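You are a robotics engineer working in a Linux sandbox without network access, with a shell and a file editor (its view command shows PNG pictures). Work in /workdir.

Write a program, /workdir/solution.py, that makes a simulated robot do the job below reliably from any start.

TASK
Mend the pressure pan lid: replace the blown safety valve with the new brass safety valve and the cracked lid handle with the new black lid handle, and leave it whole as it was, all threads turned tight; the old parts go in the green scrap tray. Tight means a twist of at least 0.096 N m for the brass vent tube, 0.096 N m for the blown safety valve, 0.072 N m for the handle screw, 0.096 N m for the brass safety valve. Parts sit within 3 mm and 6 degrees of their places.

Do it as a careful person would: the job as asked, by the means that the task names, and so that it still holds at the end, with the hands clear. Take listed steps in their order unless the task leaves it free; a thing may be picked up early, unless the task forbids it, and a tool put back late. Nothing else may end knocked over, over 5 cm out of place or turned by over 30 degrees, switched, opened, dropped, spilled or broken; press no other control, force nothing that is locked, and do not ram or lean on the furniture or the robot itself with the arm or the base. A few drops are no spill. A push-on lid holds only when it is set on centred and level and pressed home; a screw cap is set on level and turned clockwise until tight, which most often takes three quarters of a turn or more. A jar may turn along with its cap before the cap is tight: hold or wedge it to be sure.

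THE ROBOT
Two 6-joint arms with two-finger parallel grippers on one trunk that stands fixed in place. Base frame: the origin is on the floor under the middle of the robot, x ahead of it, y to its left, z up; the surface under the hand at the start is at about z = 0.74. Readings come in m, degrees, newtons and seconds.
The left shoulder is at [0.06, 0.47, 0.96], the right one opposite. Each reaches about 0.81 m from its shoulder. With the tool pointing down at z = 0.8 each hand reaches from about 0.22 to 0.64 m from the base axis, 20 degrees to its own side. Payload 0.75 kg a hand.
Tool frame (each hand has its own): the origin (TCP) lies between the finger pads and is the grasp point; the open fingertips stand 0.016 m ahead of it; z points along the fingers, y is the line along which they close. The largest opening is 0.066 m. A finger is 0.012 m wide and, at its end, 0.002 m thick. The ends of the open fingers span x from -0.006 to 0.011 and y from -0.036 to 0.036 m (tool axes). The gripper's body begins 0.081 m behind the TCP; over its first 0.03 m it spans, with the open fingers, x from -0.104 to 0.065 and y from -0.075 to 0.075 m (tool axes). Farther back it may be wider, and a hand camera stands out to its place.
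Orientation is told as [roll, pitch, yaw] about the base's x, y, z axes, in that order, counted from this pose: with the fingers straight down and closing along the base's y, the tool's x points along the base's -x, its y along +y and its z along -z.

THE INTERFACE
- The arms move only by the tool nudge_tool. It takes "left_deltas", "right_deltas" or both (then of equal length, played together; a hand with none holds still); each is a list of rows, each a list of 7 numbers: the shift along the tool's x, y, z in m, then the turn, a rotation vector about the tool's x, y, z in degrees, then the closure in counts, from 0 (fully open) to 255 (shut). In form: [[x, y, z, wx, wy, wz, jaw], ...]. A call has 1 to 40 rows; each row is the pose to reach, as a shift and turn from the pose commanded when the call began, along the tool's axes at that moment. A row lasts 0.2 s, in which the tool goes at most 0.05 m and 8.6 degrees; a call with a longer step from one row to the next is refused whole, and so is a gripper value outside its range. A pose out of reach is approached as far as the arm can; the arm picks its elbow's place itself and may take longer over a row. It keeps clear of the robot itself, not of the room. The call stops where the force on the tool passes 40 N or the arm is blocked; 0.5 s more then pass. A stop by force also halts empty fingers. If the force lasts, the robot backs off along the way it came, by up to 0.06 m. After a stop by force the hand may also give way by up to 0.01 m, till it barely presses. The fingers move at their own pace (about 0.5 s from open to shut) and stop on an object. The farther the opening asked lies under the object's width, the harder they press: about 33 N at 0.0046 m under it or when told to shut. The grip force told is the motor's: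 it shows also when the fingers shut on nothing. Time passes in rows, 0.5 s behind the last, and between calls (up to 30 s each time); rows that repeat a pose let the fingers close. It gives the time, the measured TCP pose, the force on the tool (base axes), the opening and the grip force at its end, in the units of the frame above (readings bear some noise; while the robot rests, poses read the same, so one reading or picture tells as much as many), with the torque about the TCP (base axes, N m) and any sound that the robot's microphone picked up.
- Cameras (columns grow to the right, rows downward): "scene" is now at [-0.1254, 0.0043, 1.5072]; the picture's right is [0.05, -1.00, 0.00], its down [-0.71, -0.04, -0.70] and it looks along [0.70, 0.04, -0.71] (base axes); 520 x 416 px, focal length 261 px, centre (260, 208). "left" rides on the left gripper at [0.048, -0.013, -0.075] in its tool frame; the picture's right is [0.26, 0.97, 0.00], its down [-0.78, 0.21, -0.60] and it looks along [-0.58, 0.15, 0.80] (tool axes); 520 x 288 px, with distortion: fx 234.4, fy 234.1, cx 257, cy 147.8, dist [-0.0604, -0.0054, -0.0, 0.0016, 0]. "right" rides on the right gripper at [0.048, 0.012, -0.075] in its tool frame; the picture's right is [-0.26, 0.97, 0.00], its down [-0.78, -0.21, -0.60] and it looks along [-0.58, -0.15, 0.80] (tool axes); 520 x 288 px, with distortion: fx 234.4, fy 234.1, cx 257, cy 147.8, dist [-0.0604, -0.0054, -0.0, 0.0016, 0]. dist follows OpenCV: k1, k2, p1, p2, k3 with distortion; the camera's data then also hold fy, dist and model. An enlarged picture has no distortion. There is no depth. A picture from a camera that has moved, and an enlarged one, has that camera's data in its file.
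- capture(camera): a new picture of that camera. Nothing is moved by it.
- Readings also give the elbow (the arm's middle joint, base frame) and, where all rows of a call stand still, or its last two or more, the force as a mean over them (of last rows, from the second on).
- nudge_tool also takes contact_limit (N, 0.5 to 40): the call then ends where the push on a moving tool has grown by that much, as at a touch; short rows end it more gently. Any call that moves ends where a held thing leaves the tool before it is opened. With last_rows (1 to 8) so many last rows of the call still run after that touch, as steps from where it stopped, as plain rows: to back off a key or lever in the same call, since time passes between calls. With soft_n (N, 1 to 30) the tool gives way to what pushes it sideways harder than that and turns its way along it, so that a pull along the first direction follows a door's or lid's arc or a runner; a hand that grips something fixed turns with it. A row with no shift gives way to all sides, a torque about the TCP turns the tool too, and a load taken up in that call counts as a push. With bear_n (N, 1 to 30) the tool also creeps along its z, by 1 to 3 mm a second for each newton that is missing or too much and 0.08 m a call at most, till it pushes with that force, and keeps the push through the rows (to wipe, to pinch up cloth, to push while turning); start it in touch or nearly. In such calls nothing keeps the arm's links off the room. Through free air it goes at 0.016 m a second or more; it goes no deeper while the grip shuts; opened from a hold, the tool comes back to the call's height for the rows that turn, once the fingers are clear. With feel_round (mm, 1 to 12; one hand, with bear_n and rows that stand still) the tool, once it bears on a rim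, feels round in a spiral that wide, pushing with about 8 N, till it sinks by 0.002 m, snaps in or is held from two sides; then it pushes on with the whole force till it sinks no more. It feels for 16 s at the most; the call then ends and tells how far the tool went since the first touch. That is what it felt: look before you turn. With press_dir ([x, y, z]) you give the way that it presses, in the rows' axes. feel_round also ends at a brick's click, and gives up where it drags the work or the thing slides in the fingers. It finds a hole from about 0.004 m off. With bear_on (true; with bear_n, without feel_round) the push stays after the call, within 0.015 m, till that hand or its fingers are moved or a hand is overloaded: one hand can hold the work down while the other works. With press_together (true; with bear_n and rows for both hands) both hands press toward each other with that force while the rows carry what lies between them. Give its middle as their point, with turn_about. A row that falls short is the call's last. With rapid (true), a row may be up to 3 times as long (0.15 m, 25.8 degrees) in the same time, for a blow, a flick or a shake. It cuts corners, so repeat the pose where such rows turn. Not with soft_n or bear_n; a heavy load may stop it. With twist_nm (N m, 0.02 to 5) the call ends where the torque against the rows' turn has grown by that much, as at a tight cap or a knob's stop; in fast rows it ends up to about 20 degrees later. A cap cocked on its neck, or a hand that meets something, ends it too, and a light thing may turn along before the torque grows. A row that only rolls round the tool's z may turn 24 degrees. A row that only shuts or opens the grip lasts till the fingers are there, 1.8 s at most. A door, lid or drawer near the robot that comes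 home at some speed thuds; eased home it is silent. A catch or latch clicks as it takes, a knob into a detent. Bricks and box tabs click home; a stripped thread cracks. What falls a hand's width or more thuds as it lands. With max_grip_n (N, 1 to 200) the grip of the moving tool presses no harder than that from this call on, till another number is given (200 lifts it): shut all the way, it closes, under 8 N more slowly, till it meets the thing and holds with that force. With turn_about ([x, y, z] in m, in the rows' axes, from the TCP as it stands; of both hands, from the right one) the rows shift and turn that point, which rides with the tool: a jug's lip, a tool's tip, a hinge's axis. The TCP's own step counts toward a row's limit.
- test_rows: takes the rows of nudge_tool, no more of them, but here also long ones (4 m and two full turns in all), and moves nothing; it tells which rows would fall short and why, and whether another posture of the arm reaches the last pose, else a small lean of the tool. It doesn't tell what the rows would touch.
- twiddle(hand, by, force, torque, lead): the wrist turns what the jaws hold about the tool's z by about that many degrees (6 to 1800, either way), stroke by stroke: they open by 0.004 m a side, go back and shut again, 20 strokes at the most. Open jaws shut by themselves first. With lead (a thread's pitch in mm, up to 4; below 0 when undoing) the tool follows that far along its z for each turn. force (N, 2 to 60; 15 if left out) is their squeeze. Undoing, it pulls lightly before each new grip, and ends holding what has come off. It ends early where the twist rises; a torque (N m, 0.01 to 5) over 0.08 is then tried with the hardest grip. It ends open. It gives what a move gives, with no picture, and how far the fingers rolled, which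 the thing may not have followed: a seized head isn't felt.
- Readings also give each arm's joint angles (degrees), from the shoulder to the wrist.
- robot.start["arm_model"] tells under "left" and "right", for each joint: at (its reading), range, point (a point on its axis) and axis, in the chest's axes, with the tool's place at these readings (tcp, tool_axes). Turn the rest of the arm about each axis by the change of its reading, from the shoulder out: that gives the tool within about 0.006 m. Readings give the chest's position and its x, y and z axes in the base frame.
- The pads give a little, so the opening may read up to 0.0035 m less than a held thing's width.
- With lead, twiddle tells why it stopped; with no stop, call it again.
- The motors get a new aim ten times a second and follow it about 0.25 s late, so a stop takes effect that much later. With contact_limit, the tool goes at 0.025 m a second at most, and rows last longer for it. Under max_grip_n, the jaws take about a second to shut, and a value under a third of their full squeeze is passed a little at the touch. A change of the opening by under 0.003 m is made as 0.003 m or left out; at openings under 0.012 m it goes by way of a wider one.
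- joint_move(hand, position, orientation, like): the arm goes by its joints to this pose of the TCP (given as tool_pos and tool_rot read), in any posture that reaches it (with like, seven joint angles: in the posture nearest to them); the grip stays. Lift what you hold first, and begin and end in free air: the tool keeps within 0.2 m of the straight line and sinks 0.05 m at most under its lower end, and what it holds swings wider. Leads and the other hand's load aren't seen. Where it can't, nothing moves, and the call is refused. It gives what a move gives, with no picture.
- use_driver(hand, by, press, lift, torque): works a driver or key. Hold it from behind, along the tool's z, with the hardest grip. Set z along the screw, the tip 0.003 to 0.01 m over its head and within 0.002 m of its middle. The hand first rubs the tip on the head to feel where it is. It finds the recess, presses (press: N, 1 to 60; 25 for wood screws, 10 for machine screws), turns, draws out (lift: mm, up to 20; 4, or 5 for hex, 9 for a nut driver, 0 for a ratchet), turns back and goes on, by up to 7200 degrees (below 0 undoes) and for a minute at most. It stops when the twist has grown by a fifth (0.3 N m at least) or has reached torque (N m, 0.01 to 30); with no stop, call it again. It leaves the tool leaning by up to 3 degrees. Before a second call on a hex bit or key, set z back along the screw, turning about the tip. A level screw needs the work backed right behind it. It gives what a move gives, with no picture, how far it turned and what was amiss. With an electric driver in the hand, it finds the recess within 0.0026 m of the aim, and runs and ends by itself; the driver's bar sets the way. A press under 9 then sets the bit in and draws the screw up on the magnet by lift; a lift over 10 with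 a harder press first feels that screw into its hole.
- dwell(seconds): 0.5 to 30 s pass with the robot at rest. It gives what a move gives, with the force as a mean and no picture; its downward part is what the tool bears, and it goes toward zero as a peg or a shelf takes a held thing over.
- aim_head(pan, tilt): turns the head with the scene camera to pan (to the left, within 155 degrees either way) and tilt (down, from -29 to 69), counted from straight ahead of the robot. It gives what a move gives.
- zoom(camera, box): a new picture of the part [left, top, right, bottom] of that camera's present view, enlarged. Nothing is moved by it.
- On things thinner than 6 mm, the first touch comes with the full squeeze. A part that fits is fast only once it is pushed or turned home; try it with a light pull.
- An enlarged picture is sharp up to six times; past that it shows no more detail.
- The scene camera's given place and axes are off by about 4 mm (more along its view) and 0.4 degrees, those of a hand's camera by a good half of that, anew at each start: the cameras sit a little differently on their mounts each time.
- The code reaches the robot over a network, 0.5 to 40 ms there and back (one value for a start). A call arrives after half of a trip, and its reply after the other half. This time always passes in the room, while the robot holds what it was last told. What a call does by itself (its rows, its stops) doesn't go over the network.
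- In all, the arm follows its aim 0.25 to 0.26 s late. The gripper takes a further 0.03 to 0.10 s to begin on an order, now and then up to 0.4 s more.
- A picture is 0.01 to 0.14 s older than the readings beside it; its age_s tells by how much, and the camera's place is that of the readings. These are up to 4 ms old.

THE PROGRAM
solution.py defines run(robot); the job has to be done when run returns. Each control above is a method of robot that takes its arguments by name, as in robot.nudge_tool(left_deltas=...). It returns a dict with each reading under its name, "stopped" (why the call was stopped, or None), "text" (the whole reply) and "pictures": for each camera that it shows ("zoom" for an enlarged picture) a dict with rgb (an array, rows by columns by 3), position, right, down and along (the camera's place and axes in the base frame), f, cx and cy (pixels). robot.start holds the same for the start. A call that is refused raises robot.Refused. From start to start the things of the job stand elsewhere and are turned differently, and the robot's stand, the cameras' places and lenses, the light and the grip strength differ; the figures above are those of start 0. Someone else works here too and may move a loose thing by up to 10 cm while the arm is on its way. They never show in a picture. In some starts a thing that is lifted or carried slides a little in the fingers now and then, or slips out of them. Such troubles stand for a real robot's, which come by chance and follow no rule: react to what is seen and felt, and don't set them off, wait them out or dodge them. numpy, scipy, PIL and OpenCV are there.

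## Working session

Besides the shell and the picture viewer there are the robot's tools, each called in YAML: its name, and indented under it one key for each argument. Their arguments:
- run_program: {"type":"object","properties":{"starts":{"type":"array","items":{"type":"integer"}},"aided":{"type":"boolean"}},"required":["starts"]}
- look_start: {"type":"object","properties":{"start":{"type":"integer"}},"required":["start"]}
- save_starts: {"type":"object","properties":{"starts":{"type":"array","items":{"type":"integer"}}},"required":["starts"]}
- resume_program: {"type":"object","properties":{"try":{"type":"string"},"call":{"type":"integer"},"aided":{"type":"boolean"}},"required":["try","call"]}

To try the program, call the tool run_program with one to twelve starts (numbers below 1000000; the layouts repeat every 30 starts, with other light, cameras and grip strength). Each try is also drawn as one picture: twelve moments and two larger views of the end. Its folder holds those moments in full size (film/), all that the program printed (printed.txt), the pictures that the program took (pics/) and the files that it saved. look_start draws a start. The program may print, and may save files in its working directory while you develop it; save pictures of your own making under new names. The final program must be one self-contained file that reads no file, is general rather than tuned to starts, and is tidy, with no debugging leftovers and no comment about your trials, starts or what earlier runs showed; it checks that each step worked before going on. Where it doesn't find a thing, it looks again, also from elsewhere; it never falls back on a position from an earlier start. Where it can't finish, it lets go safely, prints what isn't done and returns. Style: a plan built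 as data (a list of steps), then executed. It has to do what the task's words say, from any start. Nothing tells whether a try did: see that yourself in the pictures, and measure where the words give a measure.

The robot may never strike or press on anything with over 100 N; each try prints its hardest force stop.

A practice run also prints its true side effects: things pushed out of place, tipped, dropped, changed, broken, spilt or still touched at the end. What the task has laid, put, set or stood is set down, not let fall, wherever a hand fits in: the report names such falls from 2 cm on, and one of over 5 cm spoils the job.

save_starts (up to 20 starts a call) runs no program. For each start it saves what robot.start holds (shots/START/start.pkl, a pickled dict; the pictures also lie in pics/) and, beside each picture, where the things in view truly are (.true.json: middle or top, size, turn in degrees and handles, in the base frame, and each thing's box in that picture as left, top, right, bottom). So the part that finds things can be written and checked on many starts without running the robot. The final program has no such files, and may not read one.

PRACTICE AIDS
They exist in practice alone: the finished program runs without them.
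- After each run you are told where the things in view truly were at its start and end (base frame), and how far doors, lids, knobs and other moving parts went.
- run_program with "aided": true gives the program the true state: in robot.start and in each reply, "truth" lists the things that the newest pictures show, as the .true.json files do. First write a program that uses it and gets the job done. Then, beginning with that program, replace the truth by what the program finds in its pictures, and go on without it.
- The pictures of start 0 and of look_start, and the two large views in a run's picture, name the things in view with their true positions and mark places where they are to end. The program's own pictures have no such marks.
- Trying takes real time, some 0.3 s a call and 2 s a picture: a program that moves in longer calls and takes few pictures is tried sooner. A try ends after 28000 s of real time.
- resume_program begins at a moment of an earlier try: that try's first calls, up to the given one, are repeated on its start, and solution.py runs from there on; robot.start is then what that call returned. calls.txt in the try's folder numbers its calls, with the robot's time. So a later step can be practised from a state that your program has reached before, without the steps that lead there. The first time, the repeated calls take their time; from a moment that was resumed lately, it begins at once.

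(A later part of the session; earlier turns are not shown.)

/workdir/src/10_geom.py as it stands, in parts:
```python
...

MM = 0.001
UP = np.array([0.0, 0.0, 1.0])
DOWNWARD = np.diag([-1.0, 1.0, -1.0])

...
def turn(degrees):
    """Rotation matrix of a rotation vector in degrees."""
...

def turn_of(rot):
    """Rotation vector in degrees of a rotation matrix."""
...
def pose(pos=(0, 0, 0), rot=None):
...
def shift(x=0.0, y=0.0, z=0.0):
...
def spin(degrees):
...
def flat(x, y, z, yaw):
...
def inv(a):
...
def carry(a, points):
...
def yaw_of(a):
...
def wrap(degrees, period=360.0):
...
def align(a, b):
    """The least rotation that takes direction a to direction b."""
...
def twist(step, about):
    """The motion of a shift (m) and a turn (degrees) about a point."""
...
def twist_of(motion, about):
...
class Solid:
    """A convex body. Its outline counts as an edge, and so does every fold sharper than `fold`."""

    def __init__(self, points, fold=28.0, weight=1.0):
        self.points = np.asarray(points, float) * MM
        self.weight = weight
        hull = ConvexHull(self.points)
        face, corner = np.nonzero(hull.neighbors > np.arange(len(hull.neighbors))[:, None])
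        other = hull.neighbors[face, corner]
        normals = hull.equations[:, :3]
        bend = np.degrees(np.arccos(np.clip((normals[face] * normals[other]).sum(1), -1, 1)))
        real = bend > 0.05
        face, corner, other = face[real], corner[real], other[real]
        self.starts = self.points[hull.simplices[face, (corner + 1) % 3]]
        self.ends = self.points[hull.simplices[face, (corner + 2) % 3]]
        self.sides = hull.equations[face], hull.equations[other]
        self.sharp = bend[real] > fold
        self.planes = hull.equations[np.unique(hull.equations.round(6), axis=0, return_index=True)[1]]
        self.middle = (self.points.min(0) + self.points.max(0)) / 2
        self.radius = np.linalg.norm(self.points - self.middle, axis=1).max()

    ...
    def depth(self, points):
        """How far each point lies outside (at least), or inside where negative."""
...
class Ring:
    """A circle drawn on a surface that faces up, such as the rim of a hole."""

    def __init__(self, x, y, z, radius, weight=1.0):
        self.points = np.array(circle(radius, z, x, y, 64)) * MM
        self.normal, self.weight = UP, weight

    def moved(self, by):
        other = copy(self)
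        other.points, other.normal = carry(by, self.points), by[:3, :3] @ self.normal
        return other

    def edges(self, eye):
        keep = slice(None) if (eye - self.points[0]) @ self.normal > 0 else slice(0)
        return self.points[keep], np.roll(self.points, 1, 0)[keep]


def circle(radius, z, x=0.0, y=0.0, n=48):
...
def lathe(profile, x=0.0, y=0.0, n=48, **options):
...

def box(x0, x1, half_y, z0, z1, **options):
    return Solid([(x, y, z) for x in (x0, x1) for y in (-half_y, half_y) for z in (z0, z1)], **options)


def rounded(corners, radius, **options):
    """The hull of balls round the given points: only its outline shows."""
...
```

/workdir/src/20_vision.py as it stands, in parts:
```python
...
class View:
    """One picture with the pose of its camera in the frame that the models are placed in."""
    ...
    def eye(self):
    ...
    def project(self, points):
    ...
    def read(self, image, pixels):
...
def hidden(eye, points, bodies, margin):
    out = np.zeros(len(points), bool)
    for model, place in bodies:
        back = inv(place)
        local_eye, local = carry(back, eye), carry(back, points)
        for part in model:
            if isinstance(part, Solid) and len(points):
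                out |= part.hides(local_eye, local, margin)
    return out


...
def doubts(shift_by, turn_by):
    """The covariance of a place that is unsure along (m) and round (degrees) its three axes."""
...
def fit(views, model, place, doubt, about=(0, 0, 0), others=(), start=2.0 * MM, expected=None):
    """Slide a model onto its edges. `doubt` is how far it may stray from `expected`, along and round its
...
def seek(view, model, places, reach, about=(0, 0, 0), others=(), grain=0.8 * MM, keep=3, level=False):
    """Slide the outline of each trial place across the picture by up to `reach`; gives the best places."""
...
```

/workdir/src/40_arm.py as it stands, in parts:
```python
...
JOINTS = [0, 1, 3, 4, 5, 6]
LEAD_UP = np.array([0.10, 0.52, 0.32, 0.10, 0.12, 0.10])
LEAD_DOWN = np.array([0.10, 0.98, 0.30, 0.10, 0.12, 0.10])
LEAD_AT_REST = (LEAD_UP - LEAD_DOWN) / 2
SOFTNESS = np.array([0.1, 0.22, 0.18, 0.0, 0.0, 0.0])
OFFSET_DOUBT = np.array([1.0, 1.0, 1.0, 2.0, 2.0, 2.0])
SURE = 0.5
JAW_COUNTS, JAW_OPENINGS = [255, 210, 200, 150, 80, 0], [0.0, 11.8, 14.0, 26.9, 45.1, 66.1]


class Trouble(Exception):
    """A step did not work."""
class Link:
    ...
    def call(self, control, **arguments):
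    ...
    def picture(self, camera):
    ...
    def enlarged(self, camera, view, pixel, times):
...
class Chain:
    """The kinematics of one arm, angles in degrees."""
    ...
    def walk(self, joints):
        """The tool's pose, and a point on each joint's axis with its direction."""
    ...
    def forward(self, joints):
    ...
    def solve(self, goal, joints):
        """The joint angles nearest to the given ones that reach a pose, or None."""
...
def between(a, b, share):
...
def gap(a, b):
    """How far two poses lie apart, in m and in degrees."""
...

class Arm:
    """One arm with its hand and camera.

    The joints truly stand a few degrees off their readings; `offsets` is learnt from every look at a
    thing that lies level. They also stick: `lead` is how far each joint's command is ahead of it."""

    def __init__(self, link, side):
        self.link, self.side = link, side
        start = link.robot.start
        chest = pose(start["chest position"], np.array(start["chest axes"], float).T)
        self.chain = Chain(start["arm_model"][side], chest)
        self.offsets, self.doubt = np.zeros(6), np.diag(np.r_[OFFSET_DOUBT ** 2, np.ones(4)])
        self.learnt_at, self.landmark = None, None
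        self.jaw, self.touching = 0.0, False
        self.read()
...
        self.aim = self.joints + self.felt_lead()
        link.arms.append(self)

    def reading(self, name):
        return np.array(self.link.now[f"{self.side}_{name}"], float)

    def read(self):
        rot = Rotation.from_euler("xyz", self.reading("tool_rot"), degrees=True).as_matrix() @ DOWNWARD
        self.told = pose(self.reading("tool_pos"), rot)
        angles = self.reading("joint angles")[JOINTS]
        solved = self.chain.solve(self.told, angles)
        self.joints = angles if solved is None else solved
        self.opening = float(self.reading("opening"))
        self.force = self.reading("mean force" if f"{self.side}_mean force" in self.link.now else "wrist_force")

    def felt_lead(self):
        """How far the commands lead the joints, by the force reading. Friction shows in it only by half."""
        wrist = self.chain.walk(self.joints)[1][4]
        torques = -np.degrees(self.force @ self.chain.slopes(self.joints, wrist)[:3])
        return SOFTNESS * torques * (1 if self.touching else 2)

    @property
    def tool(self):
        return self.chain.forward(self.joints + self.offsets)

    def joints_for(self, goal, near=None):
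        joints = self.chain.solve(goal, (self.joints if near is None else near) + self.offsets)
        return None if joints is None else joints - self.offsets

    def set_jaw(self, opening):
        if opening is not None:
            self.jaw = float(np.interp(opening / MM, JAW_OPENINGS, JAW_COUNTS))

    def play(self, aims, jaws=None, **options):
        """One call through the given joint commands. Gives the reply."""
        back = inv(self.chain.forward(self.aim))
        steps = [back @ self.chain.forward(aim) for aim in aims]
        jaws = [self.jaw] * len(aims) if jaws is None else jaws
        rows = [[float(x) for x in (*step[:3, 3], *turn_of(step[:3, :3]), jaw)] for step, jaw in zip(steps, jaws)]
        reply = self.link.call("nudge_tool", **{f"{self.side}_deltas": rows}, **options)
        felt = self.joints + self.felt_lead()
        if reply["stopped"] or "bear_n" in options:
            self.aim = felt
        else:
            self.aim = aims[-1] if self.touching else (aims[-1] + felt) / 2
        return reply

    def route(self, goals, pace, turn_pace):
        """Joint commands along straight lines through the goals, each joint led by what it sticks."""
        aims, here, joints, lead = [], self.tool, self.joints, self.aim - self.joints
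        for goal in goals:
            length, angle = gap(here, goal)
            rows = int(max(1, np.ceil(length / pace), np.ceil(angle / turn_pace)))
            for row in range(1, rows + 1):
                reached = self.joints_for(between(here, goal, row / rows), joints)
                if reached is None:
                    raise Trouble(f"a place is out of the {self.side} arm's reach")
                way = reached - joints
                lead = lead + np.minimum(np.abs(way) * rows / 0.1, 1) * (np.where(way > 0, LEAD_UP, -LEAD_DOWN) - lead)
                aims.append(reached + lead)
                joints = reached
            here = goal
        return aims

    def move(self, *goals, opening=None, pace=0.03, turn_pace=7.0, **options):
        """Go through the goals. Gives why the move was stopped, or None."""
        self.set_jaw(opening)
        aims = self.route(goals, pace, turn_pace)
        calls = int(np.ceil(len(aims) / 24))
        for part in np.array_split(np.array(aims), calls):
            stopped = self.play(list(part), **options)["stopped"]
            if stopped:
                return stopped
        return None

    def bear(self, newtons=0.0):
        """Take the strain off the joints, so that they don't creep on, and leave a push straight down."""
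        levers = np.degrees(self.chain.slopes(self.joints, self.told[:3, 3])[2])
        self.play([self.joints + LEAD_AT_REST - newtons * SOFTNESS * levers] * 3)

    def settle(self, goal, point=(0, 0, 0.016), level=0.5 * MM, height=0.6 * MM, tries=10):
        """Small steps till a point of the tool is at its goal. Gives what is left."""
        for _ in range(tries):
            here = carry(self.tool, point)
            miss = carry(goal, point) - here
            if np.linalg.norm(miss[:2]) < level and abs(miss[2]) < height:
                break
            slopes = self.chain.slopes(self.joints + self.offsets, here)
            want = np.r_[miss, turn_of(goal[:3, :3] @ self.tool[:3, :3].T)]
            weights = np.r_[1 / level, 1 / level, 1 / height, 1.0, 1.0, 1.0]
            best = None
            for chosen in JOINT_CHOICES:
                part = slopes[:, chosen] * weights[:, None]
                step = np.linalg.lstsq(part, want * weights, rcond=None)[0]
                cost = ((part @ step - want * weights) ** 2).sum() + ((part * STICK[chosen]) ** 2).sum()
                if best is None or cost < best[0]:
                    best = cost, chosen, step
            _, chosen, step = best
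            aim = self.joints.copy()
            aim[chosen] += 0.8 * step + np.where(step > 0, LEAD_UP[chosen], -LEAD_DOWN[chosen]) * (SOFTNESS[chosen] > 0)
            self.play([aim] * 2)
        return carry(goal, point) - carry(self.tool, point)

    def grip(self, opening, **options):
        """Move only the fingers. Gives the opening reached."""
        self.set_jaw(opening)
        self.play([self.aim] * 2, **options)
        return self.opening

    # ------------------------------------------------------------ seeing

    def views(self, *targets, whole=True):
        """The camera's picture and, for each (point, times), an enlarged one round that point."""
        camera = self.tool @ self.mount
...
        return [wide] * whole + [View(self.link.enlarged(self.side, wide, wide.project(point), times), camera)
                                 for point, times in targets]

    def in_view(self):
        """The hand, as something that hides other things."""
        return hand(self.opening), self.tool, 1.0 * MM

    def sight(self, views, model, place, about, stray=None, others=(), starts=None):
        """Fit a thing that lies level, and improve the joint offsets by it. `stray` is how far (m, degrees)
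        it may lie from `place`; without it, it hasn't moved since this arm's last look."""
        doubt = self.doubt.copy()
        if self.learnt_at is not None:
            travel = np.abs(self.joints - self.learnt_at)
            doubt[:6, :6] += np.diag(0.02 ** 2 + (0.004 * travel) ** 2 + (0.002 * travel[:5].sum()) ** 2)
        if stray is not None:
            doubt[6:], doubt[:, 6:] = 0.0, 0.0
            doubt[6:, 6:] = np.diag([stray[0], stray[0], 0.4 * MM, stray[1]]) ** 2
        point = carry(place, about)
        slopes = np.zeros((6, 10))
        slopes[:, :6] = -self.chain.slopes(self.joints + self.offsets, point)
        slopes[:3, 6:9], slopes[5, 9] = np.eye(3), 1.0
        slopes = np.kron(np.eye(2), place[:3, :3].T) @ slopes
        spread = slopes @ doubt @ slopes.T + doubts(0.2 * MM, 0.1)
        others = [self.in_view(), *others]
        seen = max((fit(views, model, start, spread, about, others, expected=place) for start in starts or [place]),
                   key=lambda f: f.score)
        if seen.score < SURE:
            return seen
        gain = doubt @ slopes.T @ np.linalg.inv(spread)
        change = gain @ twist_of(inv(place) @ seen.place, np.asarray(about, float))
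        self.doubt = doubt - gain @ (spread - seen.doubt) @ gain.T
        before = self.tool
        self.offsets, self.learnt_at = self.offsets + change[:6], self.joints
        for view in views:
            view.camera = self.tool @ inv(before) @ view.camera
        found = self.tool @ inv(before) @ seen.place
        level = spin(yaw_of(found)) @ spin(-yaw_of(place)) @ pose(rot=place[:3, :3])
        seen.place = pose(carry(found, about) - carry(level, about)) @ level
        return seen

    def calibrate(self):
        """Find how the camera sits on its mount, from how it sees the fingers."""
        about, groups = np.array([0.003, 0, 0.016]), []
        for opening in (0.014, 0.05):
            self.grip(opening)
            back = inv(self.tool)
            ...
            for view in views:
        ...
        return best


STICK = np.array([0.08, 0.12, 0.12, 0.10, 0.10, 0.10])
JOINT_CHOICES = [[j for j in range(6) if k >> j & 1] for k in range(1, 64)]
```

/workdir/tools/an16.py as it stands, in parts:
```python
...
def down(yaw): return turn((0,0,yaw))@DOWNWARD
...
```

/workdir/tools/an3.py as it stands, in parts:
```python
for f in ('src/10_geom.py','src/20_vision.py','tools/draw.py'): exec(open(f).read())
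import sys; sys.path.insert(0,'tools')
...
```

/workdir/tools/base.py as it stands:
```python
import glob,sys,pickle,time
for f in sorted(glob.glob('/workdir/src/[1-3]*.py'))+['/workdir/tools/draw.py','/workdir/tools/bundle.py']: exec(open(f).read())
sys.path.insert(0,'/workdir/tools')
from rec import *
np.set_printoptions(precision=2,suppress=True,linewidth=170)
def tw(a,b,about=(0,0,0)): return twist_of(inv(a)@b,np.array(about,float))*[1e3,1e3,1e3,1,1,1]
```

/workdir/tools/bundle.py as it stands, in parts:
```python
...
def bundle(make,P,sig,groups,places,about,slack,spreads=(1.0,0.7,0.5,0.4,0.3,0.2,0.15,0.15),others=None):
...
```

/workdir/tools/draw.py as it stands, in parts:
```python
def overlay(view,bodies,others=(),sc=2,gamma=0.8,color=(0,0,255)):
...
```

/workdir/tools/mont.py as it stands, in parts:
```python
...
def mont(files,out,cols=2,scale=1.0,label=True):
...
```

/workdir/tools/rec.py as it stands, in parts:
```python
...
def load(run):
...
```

View /workdir/view/a.png

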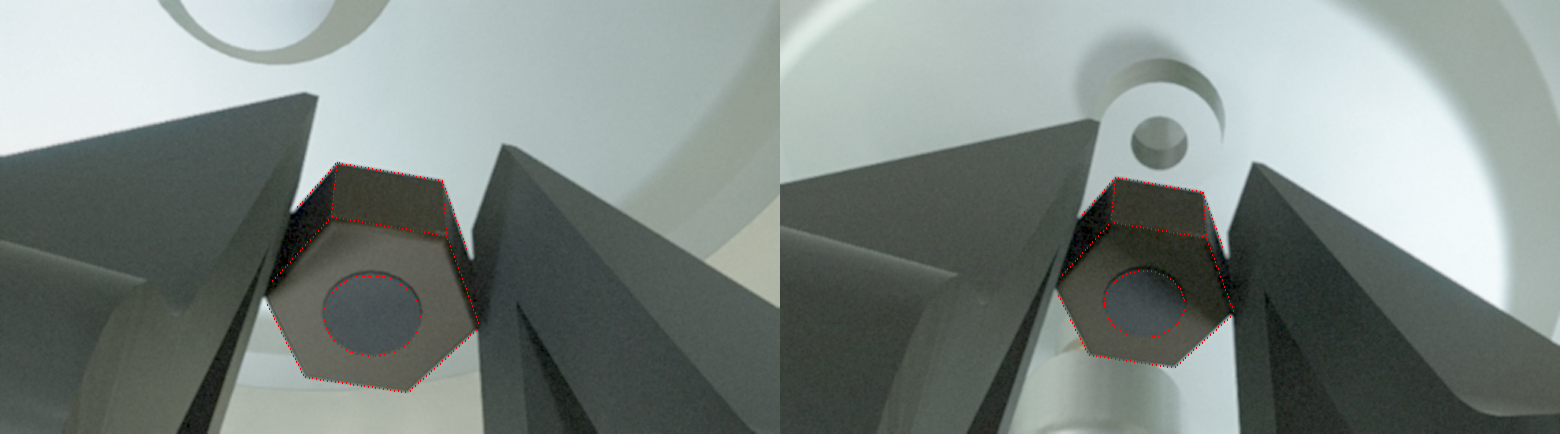

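```bash
cd /workdir; python3 - <<'E'
s=open('src/10_geom.py').read()
s=s.replace('''    def __init__(self, points, fold=28.0, weight=1.0):
        self.points = np.asarray(points, float) * MM
        self.weight = weight
''','''    def __init__(self, points, fold=28.0, weight=1.0, blocks=True):
        self.points = np.asarray(points, float) * MM
        self.weight, self.blocks = weight, blocks
''')
s=s.replace('''    """A convex body. Its outline counts as an edge, and so does every fold sharper than `fold`."""''',
'''    """A convex body. Its outline counts as an edge, and so does every fold sharper than `fold`.
    One without weight isn't looked for; one that doesn't block is hollow."""''')
s=s.replace('''    """A circle drawn on a surface that faces up, such as the rim of a hole."""

    def __init__(self, x, y, z, radius, weight=1.0):
        self.points = np.array(circle(radius, z, x, y, 64)) * MM
        self.normal, self.weight = UP, weight
''','''    """A circle drawn on a surface that faces up, such as the rim of a hole."""

    blocks = False

    def __init__(self, x, y, z, radius, weight=1.0):
        self.points = np.array(circle(radius, z, x, y, 64)) * MM
        self.normal, self.weight = UP, weight
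''')
s=s.replace("def box(x0, x1, half_y, z0, z1, **options):\n    return Solid([(x, y, z) for x in (x0, x1) for y in (-half_y, half_y) for z","def box(x0, x1, half_y, z0, z1, y=0.0, **options):\n    return Solid([(x, y + side, z) for x in (x0, x1) for side in (-half_y, half_y) for z")
s=s.replace("MM = 0.001\n","MM = 0.001\nTABLE = 0.74\n")
s+='''

def moved(model, by):
    return [part.moved(by) for part in model]


def samples(model, step):
    """Points along the edges of a model, about a step apart."""
    points = np.vstack([np.linspace(a, b, int(np.linalg.norm(b - a) / step * 2) + 2)
                        for part in model if part.blocks for a, b in zip(part.starts, part.ends)])
    return points[np.unique((points / step).round(), axis=0, return_index=True)[1]]


def clearance(solids, points, most):
    """How far the points stay from the solids and the table, up to `most`."""
    least, low, high = min(most, points[:, 2].min() - TABLE), points.min(0) - most, points.max(0) + most
    for solid in solids:
        if (solid.middle + solid.radius > low).all() and (solid.middle - solid.radius < high).all():
            least = min(least, solid.depth(points).min())
    return least
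'''
open('src/10_geom.py','w').write(s)
s=open('src/20_vision.py').read()
s=s.replace("if isinstance(part, Solid) and len(points):","if part.blocks and len(points):")
open('src/20_vision.py','w').write(s)
E
cat > src/30_models.py <<'E'


# ---------------------------------------------------------------- the things, in mm
# Every part of the lid is drawn where it sits on the whole lid: origin on the table under the lid's
# middle, x along the handle. Screws and valves have their origin under the middle of the head.

def sections(*cuts):
    return [(x, side * y, z) for x, y, heights in cuts for side in (-1, 1) for z in heights]


def pair(corners, opening, **options):
    return [Solid([(x, side * (opening / MM / 2 + y), z) for x, y, z in corners], **options) for side in (-1, 1)]


def basin(half_x, half_y, corner, wall, top):
    """A tray: its outline, its floor and its four walls."""
    outline = [p for x in (-1, 1) for y in (-1, 1) for z in (0, top)
               for p in circle(corner, z, x * (half_x - corner), y * (half_y - corner), 24)]
    return ([Solid(outline, blocks=False), box(-half_x + 3, half_x - 3, half_y - 3, 0, 4, weight=0)]
            + [box(side * half_x, side * (half_x - wall), half_y - corner / 2, 0, top, weight=0) for side in (-1, 1)]
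            + [box(corner / 2 - half_x, half_x - corner / 2, wall / 2, 0, top, side * (half_y - wall / 2), weight=0)
               for side in (-1, 1)])


FINGER_END = [(-1.7, -0.07, 16), (8.34, -0.07, 16), (-1.7, 1.5, 16), (8.34, 1.5, 16)]
FINGER_TIP = FINGER_END + [(-12.2, 2.8, -14), (13, 2.8, -14), (-4, 19, -14), (14.2, 14.8, -14)]
FINGER = FINGER_END + [(-30.4, 7.8, -66), (21.1, 7.8, -66), (-8, 49.3, -66), (24.4, 37.8, -66)]
KNUCKLE = [(x, y, z) for y in (9, 27) for x, z in ((15, -24.5), (21.5, -39), (27.7, -51), (12, -70), (0, -70))]
FINGER_POINTS = np.vstack([samples(pair(FINGER_TIP, 0)[1:], 3.5 * MM), samples(pair(FINGER, 0)[1:] + pair(KNUCKLE, 0)[1:], 12 * MM)])
BODY_POINTS = MM * np.array([(x, y, -74) for x in np.linspace(-110, 70, 10) for y in np.linspace(-80, 80, 7)]
                            + [(x, y, -115) for x in (-110, 70) for y in np.linspace(-80, 80, 7)]
                            + [(x, y, -57) for x in (45, 70) for y in (-35, 0, 35)])
TIP = np.array([0.0, 0.0, 16 * MM])


def fingers(opening):
    return pair(FINGER_TIP, opening, fold=180)


def hand(opening):
    return pair(FINGER, opening, weight=0) + pair(KNUCKLE, opening, weight=0)


def hand_points(opening):
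    finger = FINGER_POINTS + (0, opening / 2, 0)
    return np.vstack([finger, finger * (1, -1, 1), BODY_POINTS])


SCREW = [lathe([(4.5, 0), (4.5, 2.8), (3.64, 4)]), Ring(0, 0, 4, 2.75), lathe([(2, -18), (2.5, -17.3), (2.5, 0)], fold=60)]
VALVE = [lathe([(10.35, 0), (10.35, 10.9)], n=6), lathe([(4.45, 10.9), (4.45, 12)]), lathe([(3.9, -7), (3.9, 0)])]
GUARD = [box(77, 121, 13, 50, 52), box(121, 123, 16.8, 50, 72)] + [Ring(x, 0, 52, 3.33) for x in (86, 110)]
HANDLE = [box(74, 124, 15, 36, 50),
          rounded(sections((36, 9.24, (53.2, 54.4)), (71.1, 11.94, (53.2, 54.4))), 3),
          rounded(sections((127.5, 10.7, (36.1, 46)), (160.6, 8.07, (36.1, 46))), 4),
          rounded(sections((160.6, 8.07, (36.1, 46)), (242, 11.4, (36.1, 46)), (247.4, 9.25, (36.1, 46)),
                           (250.9, 5.7, (36.1, 46))), 4),
          rounded(sections((235.9, 7.55, (3, 36)), (245.2, 7.55, (3, 36))), 3)]
HANDLE += [Ring(x, 0, 50, 3.16) for x in (86, 110)]
LID = [lathe([(98.3, 0), (98.3, 17.9)], n=96), lathe([(88.05, 20.3), (75.1, 26.6)], n=96),
       lathe([(11, 26.7), (9.5, 36.4)]), lathe([(10.5, 28.7), (9.53, 36.4)], 46), Ring(46, 0, 36.4, 4.4),
       box(75.4, 121.8, 13.55, 21, 36), lathe([(14.67, 46.7), (14.67, 67.85), (7.8, 71.4)]), lathe([(7.8, 71.4), (7.8, 80.7)])]
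LID += [part for x in (86, 110) for part in (lathe([(4.82, 36), (4.82, 39.8), (4, 41.45)], x), Ring(x, 0, 41.45, 2.6))]
TRAY = basin(160, 110, 16, 5, 12.5) + [box(-132, -12, 13.1, 4, 18.3), box(-66.5, -50.5, 20.4, 4, 40, 65)]
TRAY += [Ring(x, 0, 18.3, radius, weight=2) for x, radius in ((-30, 3.1), (-70.5, 3.1), (-116, 4.45))]
SCRAP = basin(150, 80, 14, 4, 30)
DRIVER = moved([lathe([(9, -102), (15, -96), (16, -60), (15, -30), (11, -14)], n=24, fold=180),
                lathe([(11, -14), (11.5, 2), (7, 8)], n=24, fold=180), lathe([(2.7, 8), (2.7, 102)], n=12, fold=180)],
               pose((0, 0, 15 * MM), turn((0, 90, 0))))
PEDESTAL = lathe([(120, 0), (120, 300)], n=12)

SCREW_SEATS = [shift(x * MM, 0, 52 * MM) for x in (86, 110)]
VALVE_SEAT = shift(46 * MM, 0, 36.4 * MM)
E
cat > tools/an25.py <<'E'
exec(open('/workdir/tools/base.py').read())
R=load('019_start5'); M5=pickle.load(open('/workdir/tools/m5.pkl','rb'))
def told(r,side): return pose(r[side+'_tool_pos'],Rotation.from_euler('xyz',r[side+'_tool_rot'],degrees=True).as_matrix()@DOWNWARD)
def make(P):
    return basin(P['hx'],P['hy'],P['c'],5,P['top'])+[box(P['r0'],P['r1'],P['rw'],4,P['rz']),box(P['e0'],P['e1'],P['ew'],4,40,65)]+[Ring(P['x%d'%i],0,P['rz'],P['h%d'%i]) for i in range(3)]+\
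     moved(HANDLE,flat(P['nx']*MM,P['ny']*MM,4*MM,0))+moved([lathe([(9,P['d0']),(P['a1'],P['d0']+6),(P['a2'],-60),(P['a3'],-30),(P['a4'],P['d1'])],n=24,fold=180),lathe([(P['a4'],P['d1']),(P['a5'],P['d2']-6),(7,P['d2'])],n=24,fold=180),lathe([(P['a6'],8),(P['a6'],P['d3'])],n=12,fold=180)],pose((0,P['dy']*MM,P['dz']*MM),turn((0,90+P['dp'],0))))
P=dict(hx=160,hy=110,c=16,top=12.5,r0=-132,r1=-12,rw=13.1,rz=18.3,e0=-66.5,e1=-50.5,ew=20.4,x0=-30,x1=-70.5,x2=-116,h0=3.1,h1=3.1,h2=4.45,nx=-144.3,ny=65,d0=-102,d1=-14,d2=8,d3=102,a1=15,a2=16,a3=15,a4=11,a5=11.5,a6=2.7,dy=-62,dz=19,dp=0)
groups=[];places=[];oth=[]; about=(-0.03,0,0.02); L=flat(0.458,0.507,0.74,-2)
for g in range(19,29,2):
    r=R[g]; T=r['tool']; vs=[View(R[i]['pic'],T@M5) for i in range(g,g+2)]; o=[(hand(0.06),T,3*MM)]
    c=seek(vs[0],make(P),[L@twist(np.r_[0,0,0,0,0,a],np.array(about)) for a in(-4,-2,0,2,4)],0.02,about,o)
    f=max((fit(vs,make(P),p,doubts(0.005,[1,1,2]),about,o) for s,p in c),key=lambda f:f.score); print(f.score,tw(L,f.place,about)); groups.append(vs);places.append(f.place);oth.append(o)
P,pl=bundle(make,P,dict(hx=.5,hy=.5,c=5,d0=3,d1=5,d2=5,d3=3),groups,places,about,[0.003]*3+[1,1,2],spreads=(3,2,2,1.5,1,.7,.5,.4,.3,.2),others=oth)
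mont([overlay(groups[k][j],[(make(P),pl[k])],oth[k],sc=1,gamma=.6) for k,j in((0,0),(1,0),(2,0),(3,0),(4,0),(1,1),(2,1),(3,1),(4,1))],'/workdir/view/a.png',3)
E
time python3 tools/an25.py
```

```text
0.6995872439224725 [ 2.42 -1.78  1.01 -0.08 -0.13 -0.98]
0.6861660278955402 [ 2.44 -2.38  1.11  0.02 -0.11 -1.15]
0.7007699238806998 [ 2.82 -2.02  0.85  0.12 -0.6  -1.21]
0.5198747313709177 [ 8.23  0.49 -1.32  0.04  0.1  -1.89]
0.7963506979492557 [ 2.25 -2.85  0.68 -0.42 -0.05 -0.97]
hx=160.02(0.40), hy=109.75(0.26), c=17.72(1.67), top=12.61(0.45), r0=-134.92(0.72), r1=-12.34(0.37), rw=12.99(0.05), rz=19.04(0.36), e0=-66.29(0.32), e1=-50.65(0.33), ew=19.25(0.11), x0=-30.33(0.35), x1=-70.44(0.33), x2=-115.43(0.33), h0=3.10(0.08), h1=3.15(0.08), h2=4.48(0.10), nx=-144.40(0.33), ny=65.91(0.12), d0=-100.41(1.21), d1=-7.84(0.56), d2=-0.58(0.49), d3=102.00(3.00), a1=16.34(0.52), a2=16.48(0.14), a3=15.00(2.00), a4=12.44(0.19), a5=13.12(0.42), a6=0.04(0.13), dy=-62.86(0.25), dz=16.85(0.50), dp=3.42(0.20)
real	0m8.138s
user	0m9.092s
sys	0m0.164s
```

View /workdir/view/a.png

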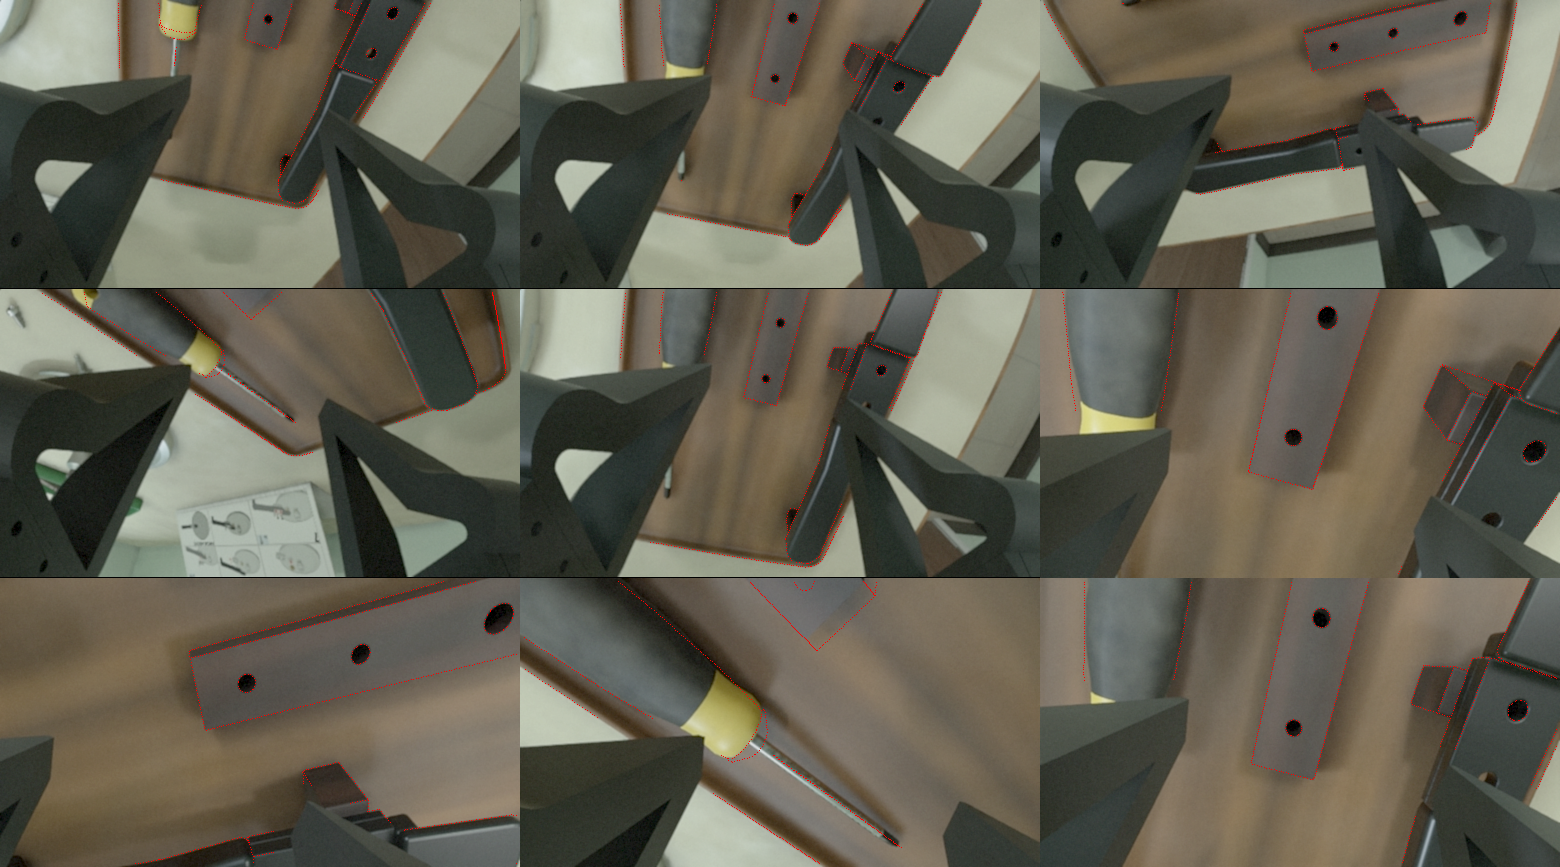

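```bash
cd /workdir; python3 - <<'E'
s=open('src/30_models.py').read()
a=s.index('TRAY = basin'); b=s.index('PEDESTAL')
s=s[:a]+'''RACK_TOP, RACK_HOLES = 19.0, ((-30.3, 3.1), (-70.4, 3.1), (-115.5, 4.45))
TRAY = basin(160, 110, 17, 5, 12.5) + [box(-134, -12.3, 13, 4, RACK_TOP), box(-66.3, -50.6, 19.5, 4, 40, 65.5)]
TRAY += [Ring(x, 0, RACK_TOP, radius, weight=2) for x, radius in RACK_HOLES]
SCRAP = basin(150, 80, 14, 4, 30)
DRIVER = moved([lathe([(10, -101), (15.5, -95), (16, -55), (14, -30), (10.5, -17)], n=24, fold=180),
                lathe([(10.5, -17), (11, -5), (7, 0)], n=24, fold=180), lathe([(2.5, 0), (2.5, 102)], n=12, fold=180)],
               pose((0, 0, 13 * MM), turn((0, 93.4, 0))))
'''+s[b:]
open('src/30_models.py','w').write(s)

s=open('src/40_arm.py').read()
a=s.index('class Arm:')
s=s[:a]+'''class Arm:
    """One arm with its hand and camera.

    The joints truly stand a few degrees off their readings; `offsets` is learnt from every look at a
    thing that lies level. They also stick, so `aim`, their command, is kept ahead of them."""

    def __init__(self, link, side):
        self.link, self.side = link, side
        start = link.robot.start
        chest = pose(start["chest position"], np.array(start["chest axes"], float).T)
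        self.chain = Chain(start["arm_model"][side], chest)
        self.offsets, self.doubt = np.zeros(6), np.diag(np.r_[OFFSET_DOUBT ** 2, np.ones(4)])
        self.learnt_at = None
        self.jaw, self.touching = 0.0, False
        self.read()
        self.mount = inv(self.told) @ View(start["pictures"][side]).camera
        self.aim = self.joints + self.felt_lead()
        link.arms.append(self)

    def reading(self, name):
        return np.array(self.link.now[f"{self.side}_{name}"], float)

    def read(self):
        rot = Rotation.from_euler("xyz", self.reading("tool_rot"), degrees=True).as_matrix() @ DOWNWARD
        self.told = pose(self.reading("tool_pos"), rot)
        angles = self.reading("joint angles")[JOINTS]
        solved = self.chain.solve(self.told, angles)
        self.joints = angles if solved is None else solved
        self.opening = float(self.reading("opening"))
        self.force = self.reading("mean force" if f"{self.side}_mean force" in self.link.now else "wrist_force")
        self.torque = float(-self.reading("torque") @ rot[:, 2])

    def felt_lead(self):
        """How far the commands lead the joints, by the force reading. Friction shows in it only by half."""
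        wrist = self.chain.walk(self.joints)[1][4]
        torques = -np.degrees(self.force @ self.chain.slopes(self.joints, wrist)[:3])
        return SOFTNESS * torques * (1 if self.touching else 2)

    @property
    def place(self):
        return self.chain.forward(self.joints + self.offsets)

    def joints_for(self, goal, near):
        joints = self.chain.solve(goal, near + self.offsets)
        return None if joints is None else joints - self.offsets

    def posture(self, goal):
        """The joint angles that reach a pose with the elbow up and the wrist bent down, or None."""
        chain, joints = self.chain, self.chain.zero.copy()
        bearings = [np.degrees(np.arctan2(*(a[:3, 3] - chain.points[0])[1::-1])) for a in (chain.end, goal)]
        joints[0] += (bearings[1] - bearings[0]) * np.sign(chain.axes[0][2])
        here, _, axes = chain.walk(joints)
        rest = goal[:3, :3] @ (align(here[:3, 2], goal[:3, 2]) @ here[:3, :3]).T
        joints[5] += turn_of(rest) @ goal[:3, 2] * np.sign(axes[5] @ here[:3, 2])
        joints = self.joints_for(goal, joints)
        if joints is None:
            return None
        joints[5] = wrap(joints[5])
        inside = (joints > chain.limits[:, 0] + 4) & (joints < chain.limits[:, 1] - 4)
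        return joints if inside.all() and joints[2] > 25 and joints[4] > 8 and abs(joints[3]) < 110 else None

    def strain(self, goal):
        """How awkward a pose is for the arm: 0 where it is easy, infinite out of reach."""
        joints = self.posture(goal)
        if joints is None:
            return np.inf
        over = np.array([72 - joints[2], joints[2] - 140, 35 - joints[4], joints[4] - 110,
                         abs(joints[3]) - 55, abs(joints[5]) - 145])
        return float(((np.maximum(over, 0) / 12) ** 2).sum())

    # ------------------------------------------------------------ moving

    def set_jaw(self, opening):
        if opening is not None:
            self.jaw = jaw_for(opening)

    def play(self, aims, jaws=None, **options):
        """One call through the given joint commands. Gives why it was stopped, or None."""
        back = inv(self.chain.forward(self.aim))
        steps = [back @ self.chain.forward(aim) for aim in aims]
        jaws = [self.jaw] * len(aims) if jaws is None else jaws
        rows = [[float(x) for x in (*step[:3, 3], *turn_of(step[:3, :3]), jaw)] for step, jaw in zip(steps, jaws)]
        stopped = self.link.call("nudge_tool", **{f"{self.side}_deltas": rows}, **options)["stopped"]
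        lead = self.felt_lead()
        if not stopped:
            asked = aims[-1] - self.joints
            lead = asked if self.touching else np.where(SOFTNESS > 0, (asked + lead) / 2, np.clip(asked, -LEAD_UP, LEAD_UP))
        self.aim = self.joints + lead
        return stopped

    def route(self, goals, pace, turn_pace):
        """Joint commands along straight lines through the goals, each joint led by what it sticks."""
        aims, here, joints, lead = [], self.place, self.joints, self.aim - self.joints
        for goal in goals:
            length, angle = gap(here, goal)
            rows = int(max(1, np.ceil(length / pace), np.ceil(angle / turn_pace)))
            for row in range(1, rows + 1):
                reached = self.joints_for(between(here, goal, row / rows), joints)
                if reached is None:
                    raise Trouble(f"a place is out of the {self.side} arm's reach")
                way = reached - joints
                lead = lead + np.minimum(np.abs(way) * rows / 0.1, 1) * (np.where(way > 0, LEAD_UP, -LEAD_DOWN) - lead)
                aims.append(reached + lead)
                joints = reached
            here = goal
        return aims

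    def move(self, *goals, opening=None, pace=0.025, turn_pace=6.0):
        self.set_jaw(opening)
        self.touching = False
        aims = self.route(goals, pace, turn_pace)
        for part in np.array_split(np.array(aims), int(np.ceil(len(aims) / 24))):
            stopped = self.play(list(part))
            if stopped:
                raise Trouble(f"the {self.side} arm was {stopped}")

    def rise(self, height, **options):
        self.move(shift(0, 0, height) @ self.place, **options)

    def push(self, newtons):
        """What the joint commands must lead by to press straight down."""
        return -newtons * SOFTNESS * np.degrees(self.chain.slopes(self.joints, self.told[:3, 3])[2])

    def bear(self, newtons=0.0):
        """Take the strain off the joints, so that they don't creep on, and leave a push straight down."""
        self.play([self.joints + LEAD_AT_REST + self.push(newtons)] * 3)

    def settle(self, goal, point=TIP, level=0.7 * MM, height=1.0 * MM, tries=6):
        """Small steps, each by the joints that suit it best, till a point of the tool is at its goal."""
        for _ in range(tries):
            here = carry(self.place, point)
            miss = carry(goal, point) - here
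            if np.linalg.norm(miss[:2]) < level and abs(miss[2]) < height:
                break
            weights = np.r_[1 / level, 1 / level, 1 / height, 1.0, 1.0, 1.0]
            slopes = self.chain.slopes(self.joints + self.offsets, here) * weights[:, None]
            want = np.r_[miss, turn_of(goal[:3, :3] @ self.place[:3, :3].T)] * weights
            options = []
            for chosen in JOINT_CHOICES:
                part = slopes[:, chosen]
                step = np.linalg.lstsq(part, want, rcond=None)[0]
                options.append((((part @ step - want) ** 2).sum() + ((part * STICK[chosen]) ** 2).sum(), chosen, step))
            _, chosen, step = min(options, key=lambda option: option[0])
            self.step(chosen, 0.85 * step)

    def step(self, chosen, by, rows=2):
        """Turn only the chosen joints."""
        aim = self.joints + LEAD_AT_REST
        aim[chosen] = self.joints[chosen] + by + np.where(by > 0, LEAD_UP[chosen], -LEAD_DOWN[chosen])
        self.play([self.aim + (aim - self.aim) * min(row / (rows - 1), 1) for row in range(1, rows + 1)])

    def arc(self, point):
        """Where a point of the tool is, and how it shifts for each metre that the shoulder alone lifts it."""
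        here = carry(self.place, point)
        way = self.chain.slopes(self.joints + self.offsets, here)[:3, 1]
        return here, way / way[2]

    def line_up(self, point, target, within=0.25 * MM):
        """Turn the wrist, which hardly sticks, till the shoulder alone would lower a point onto a target."""
        for _ in range(6):
            here, way = self.arc(point)
            miss = (target - here - way * (target - here)[2])[:2]
            if np.linalg.norm(miss) < within:
                break
            slopes = self.chain.slopes(self.joints + self.offsets, here)[:3]
            slopes = (slopes - np.outer(way, slopes[2]))[:2, 3:5]
            by = np.linalg.solve(slopes.T @ slopes + (0.3 * MM) ** 2 * np.eye(2), slopes.T @ miss)
            useful = np.abs(by) * np.linalg.norm(slopes, axis=0) > 0.4 * within
            self.step(np.array([3, 4])[useful], by[useful])
        return float(np.linalg.norm(miss))

    def sink(self, point, level, spare=3 * MM):
        """Lower a point to a height by the shoulder alone, pressing lightly on what stops it. Gives its height."""
        for extra in (0.0, spare):
            here = carry(self.place, point)
            if here[2] < level + 0.3 * MM:
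                break
            lever = self.chain.slopes(self.joints + self.offsets, here)[2, 1]
            self.touching = True
            self.step([1], np.array([(level - extra - here[2]) / lever]), rows=2 + int((here[2] - level) / (2.5 * MM)))
        return carry(self.place, point)[2]

    def grip(self, opening):
        """Move only the fingers. Gives the opening reached."""
        self.set_jaw(opening)
        self.play([self.aim] * 2)
        return self.opening

    def rolled(self, degrees):
        """The present command with the hand rolled clockwise, as seen from above."""
        _, _, axes = self.chain.walk(self.joints)
        return self.aim + np.r_[np.zeros(5), degrees * np.sign(axes[5] @ self.told[:3, 2])]

    def strokes(self, count, first, last, opening, press=0.0):
        """Grip, roll from `first` to `last` degrees, let go and roll back, so many times."""
        self.set_jaw(opening)
        wide, push = self.jaw, self.push(press)
        aims, jaws = [], []

        def rows(start, end, jaw, extra=0.0):
            steps = max(1, int(np.ceil(abs(end - start) / 23.5)))
            aims.extend(self.rolled(start + (end - start) * (k + 1) / steps) + extra for k in range(steps))
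            jaws.extend([jaw] * steps)

        rows(0, first, wide)
        for stroke in range(count):
            rows(first, first, SHUT)
            if press:
                rows(first, first, SHUT, push)
            rows(first, last, SHUT, push)
            rows(last, last, SHUT)
            rows(last, last, wide)
            rows(last, first if stroke < count - 1 else 0, wide)
        stopped = self.play(aims, jaws)
        if stopped:
            raise Trouble(f"the {self.side} arm was {stopped}")

    # ------------------------------------------------------------ seeing

    def views(self, *targets):
        """The camera's picture and, for each (point, times), an enlarged one round that point."""
        camera = self.place @ self.mount
        wide = View(self.link.picture(self.side), camera)
        return [wide] + [View(self.link.enlarged(self.side, wide, wide.project(point), times), camera)
                         for point, times in targets]

    def in_view(self):
        """The hand, as something that hides other things."""
        return hand(self.opening), self.place, 1.0 * MM

    def sight(self, views, model, place, about, stray, others, sure):
        """Fit a thing that lies level, and improve the joint offsets by it. `stray` is how far (m, degrees)
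        it may lie from `place`."""
        doubt = self.doubt.copy()
        if self.learnt_at is not None:
            travel = np.abs(self.joints - self.learnt_at)
            doubt[:6, :6] += np.diag(0.02 ** 2 + (0.004 * travel) ** 2 + (0.002 * travel[:5].sum()) ** 2)
        doubt[6:], doubt[:, 6:] = 0.0, 0.0
        doubt[6:, 6:] = np.diag([stray[0], stray[0], 0.4 * MM, stray[1]]) ** 2
        slopes = np.zeros((6, 10))
        slopes[:, :6] = -self.chain.slopes(self.joints + self.offsets, carry(place, about))
        slopes[:3, 6:9], slopes[5, 9] = np.eye(3), 1.0
        slopes = np.kron(np.eye(2), place[:3, :3].T) @ slopes
        spread = slopes @ doubt @ slopes.T + doubts(0.2 * MM, 0.1)
        seen = find(views, model, place, spread, about, [self.in_view(), *others])
        if seen.score < sure:
            return seen
        gain = doubt @ slopes.T @ np.linalg.inv(spread)
        change = gain @ twist_of(inv(place) @ seen.place, about)
        self.doubt = doubt - gain @ (spread - seen.doubt) @ gain.T
        before = self.place
        self.offsets, self.learnt_at = self.offsets + change[:6], self.joints
        for view in views:
            view.camera = self.place @ self.mount
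        found = self.place @ inv(before) @ seen.place
        level = spin(yaw_of(found) - yaw_of(place)) @ pose(rot=place[:3, :3])
        seen.place = pose(carry(found, about) - carry(level, about)) @ level
        return seen

    def calibrate(self):
        """Find how the camera sits on its mount, from how it sees the fingers."""
        about, groups = np.array([0.003, 0, 0.016]), []
        for opening in (0.014, 0.05):
            self.grip(opening)
            tips = [about] if opening < 0.02 else [about + (0, side * self.opening / 2, 0) for side in (-1, 1)]
            views = self.views(*[(carry(self.place, tip - (0, 0, 0.006)), 3.5) for tip in tips])[1:]
            for view in views:
                view.camera, view.model = self.mount, fingers(self.opening)
            groups += views
        tries = [fit(groups, None, place, doubts(3 * MM, 0.25), self.mount[:3, 3], expected=np.eye(4), start=3 * MM)
                 for _, place in seek(groups[0], groups[0].model, [np.eye(4)], 7 * MM, about, grain=0.3 * MM)]
        best = max(tries, key=lambda f: f.score)
        self.mount = inv(best.place) @ self.mount
        return best
'''
s=s.replace("SURE = 0.5\n","STICK = np.array([0.08, 0.12, 0.12, 0.10, 0.10, 0.10])\nJOINT_CHOICES = [[j for j in range(6) if k >> j & 1] for k in range(1, 64)]\nSHUT = 255.0\n")
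s=s.replace('''JAW_COUNTS, JAW_OPENINGS = [255, 210, 200, 150, 80, 0], [0.0, 11.8, 14.0, 26.9, 45.1, 66.1]
''','''

def jaw_for(opening):
    return float(np.interp(opening / MM, [0.0, 11.8, 14.0, 26.9, 45.1, 66.1], [SHUT, 210, 200, 150, 80, 0]))
''')
open('src/40_arm.py','w').write(s)
s=open('src/20_vision.py').read()
s+='''

def find(views, model, place, doubt, about, others):
    """Seek a model as far round a place as the doubt allows, then fit it."""
    spread = np.sqrt(np.diag(doubt))
    reach = float(np.clip(3 * spread[:3].max(), 3 * MM, 35 * MM))
    size = min(max(np.abs(part.points - about).max() for part in model), 0.1)
    grain = max(reach / 14, 0.3 * MM)
    pitch = np.degrees(2.5 * grain / size)
    turns = [np.zeros(3)] + [np.eye(3)[axis] * sign * k * pitch for axis in range(3) for sign in (-1, 1)
                             for k in range(1, 1 + min(int(2.5 * spread[3 + axis] / pitch), 6))]
    trials = [place @ twist(np.r_[0, 0, 0, t], about) for t in turns]
    starts = [place] + [p for _, p in seek(views[0], model, trials, reach, about, others, grain, keep=2)]
    fits = [fit(views, model, start, doubt, about, others, min(4 * grain, 0.15 * size), place) for start in starts]
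    return max(fits, key=lambda f: f.score)
'''
open('src/20_vision.py','w').write(s)
E
```

```text
(no output)
```

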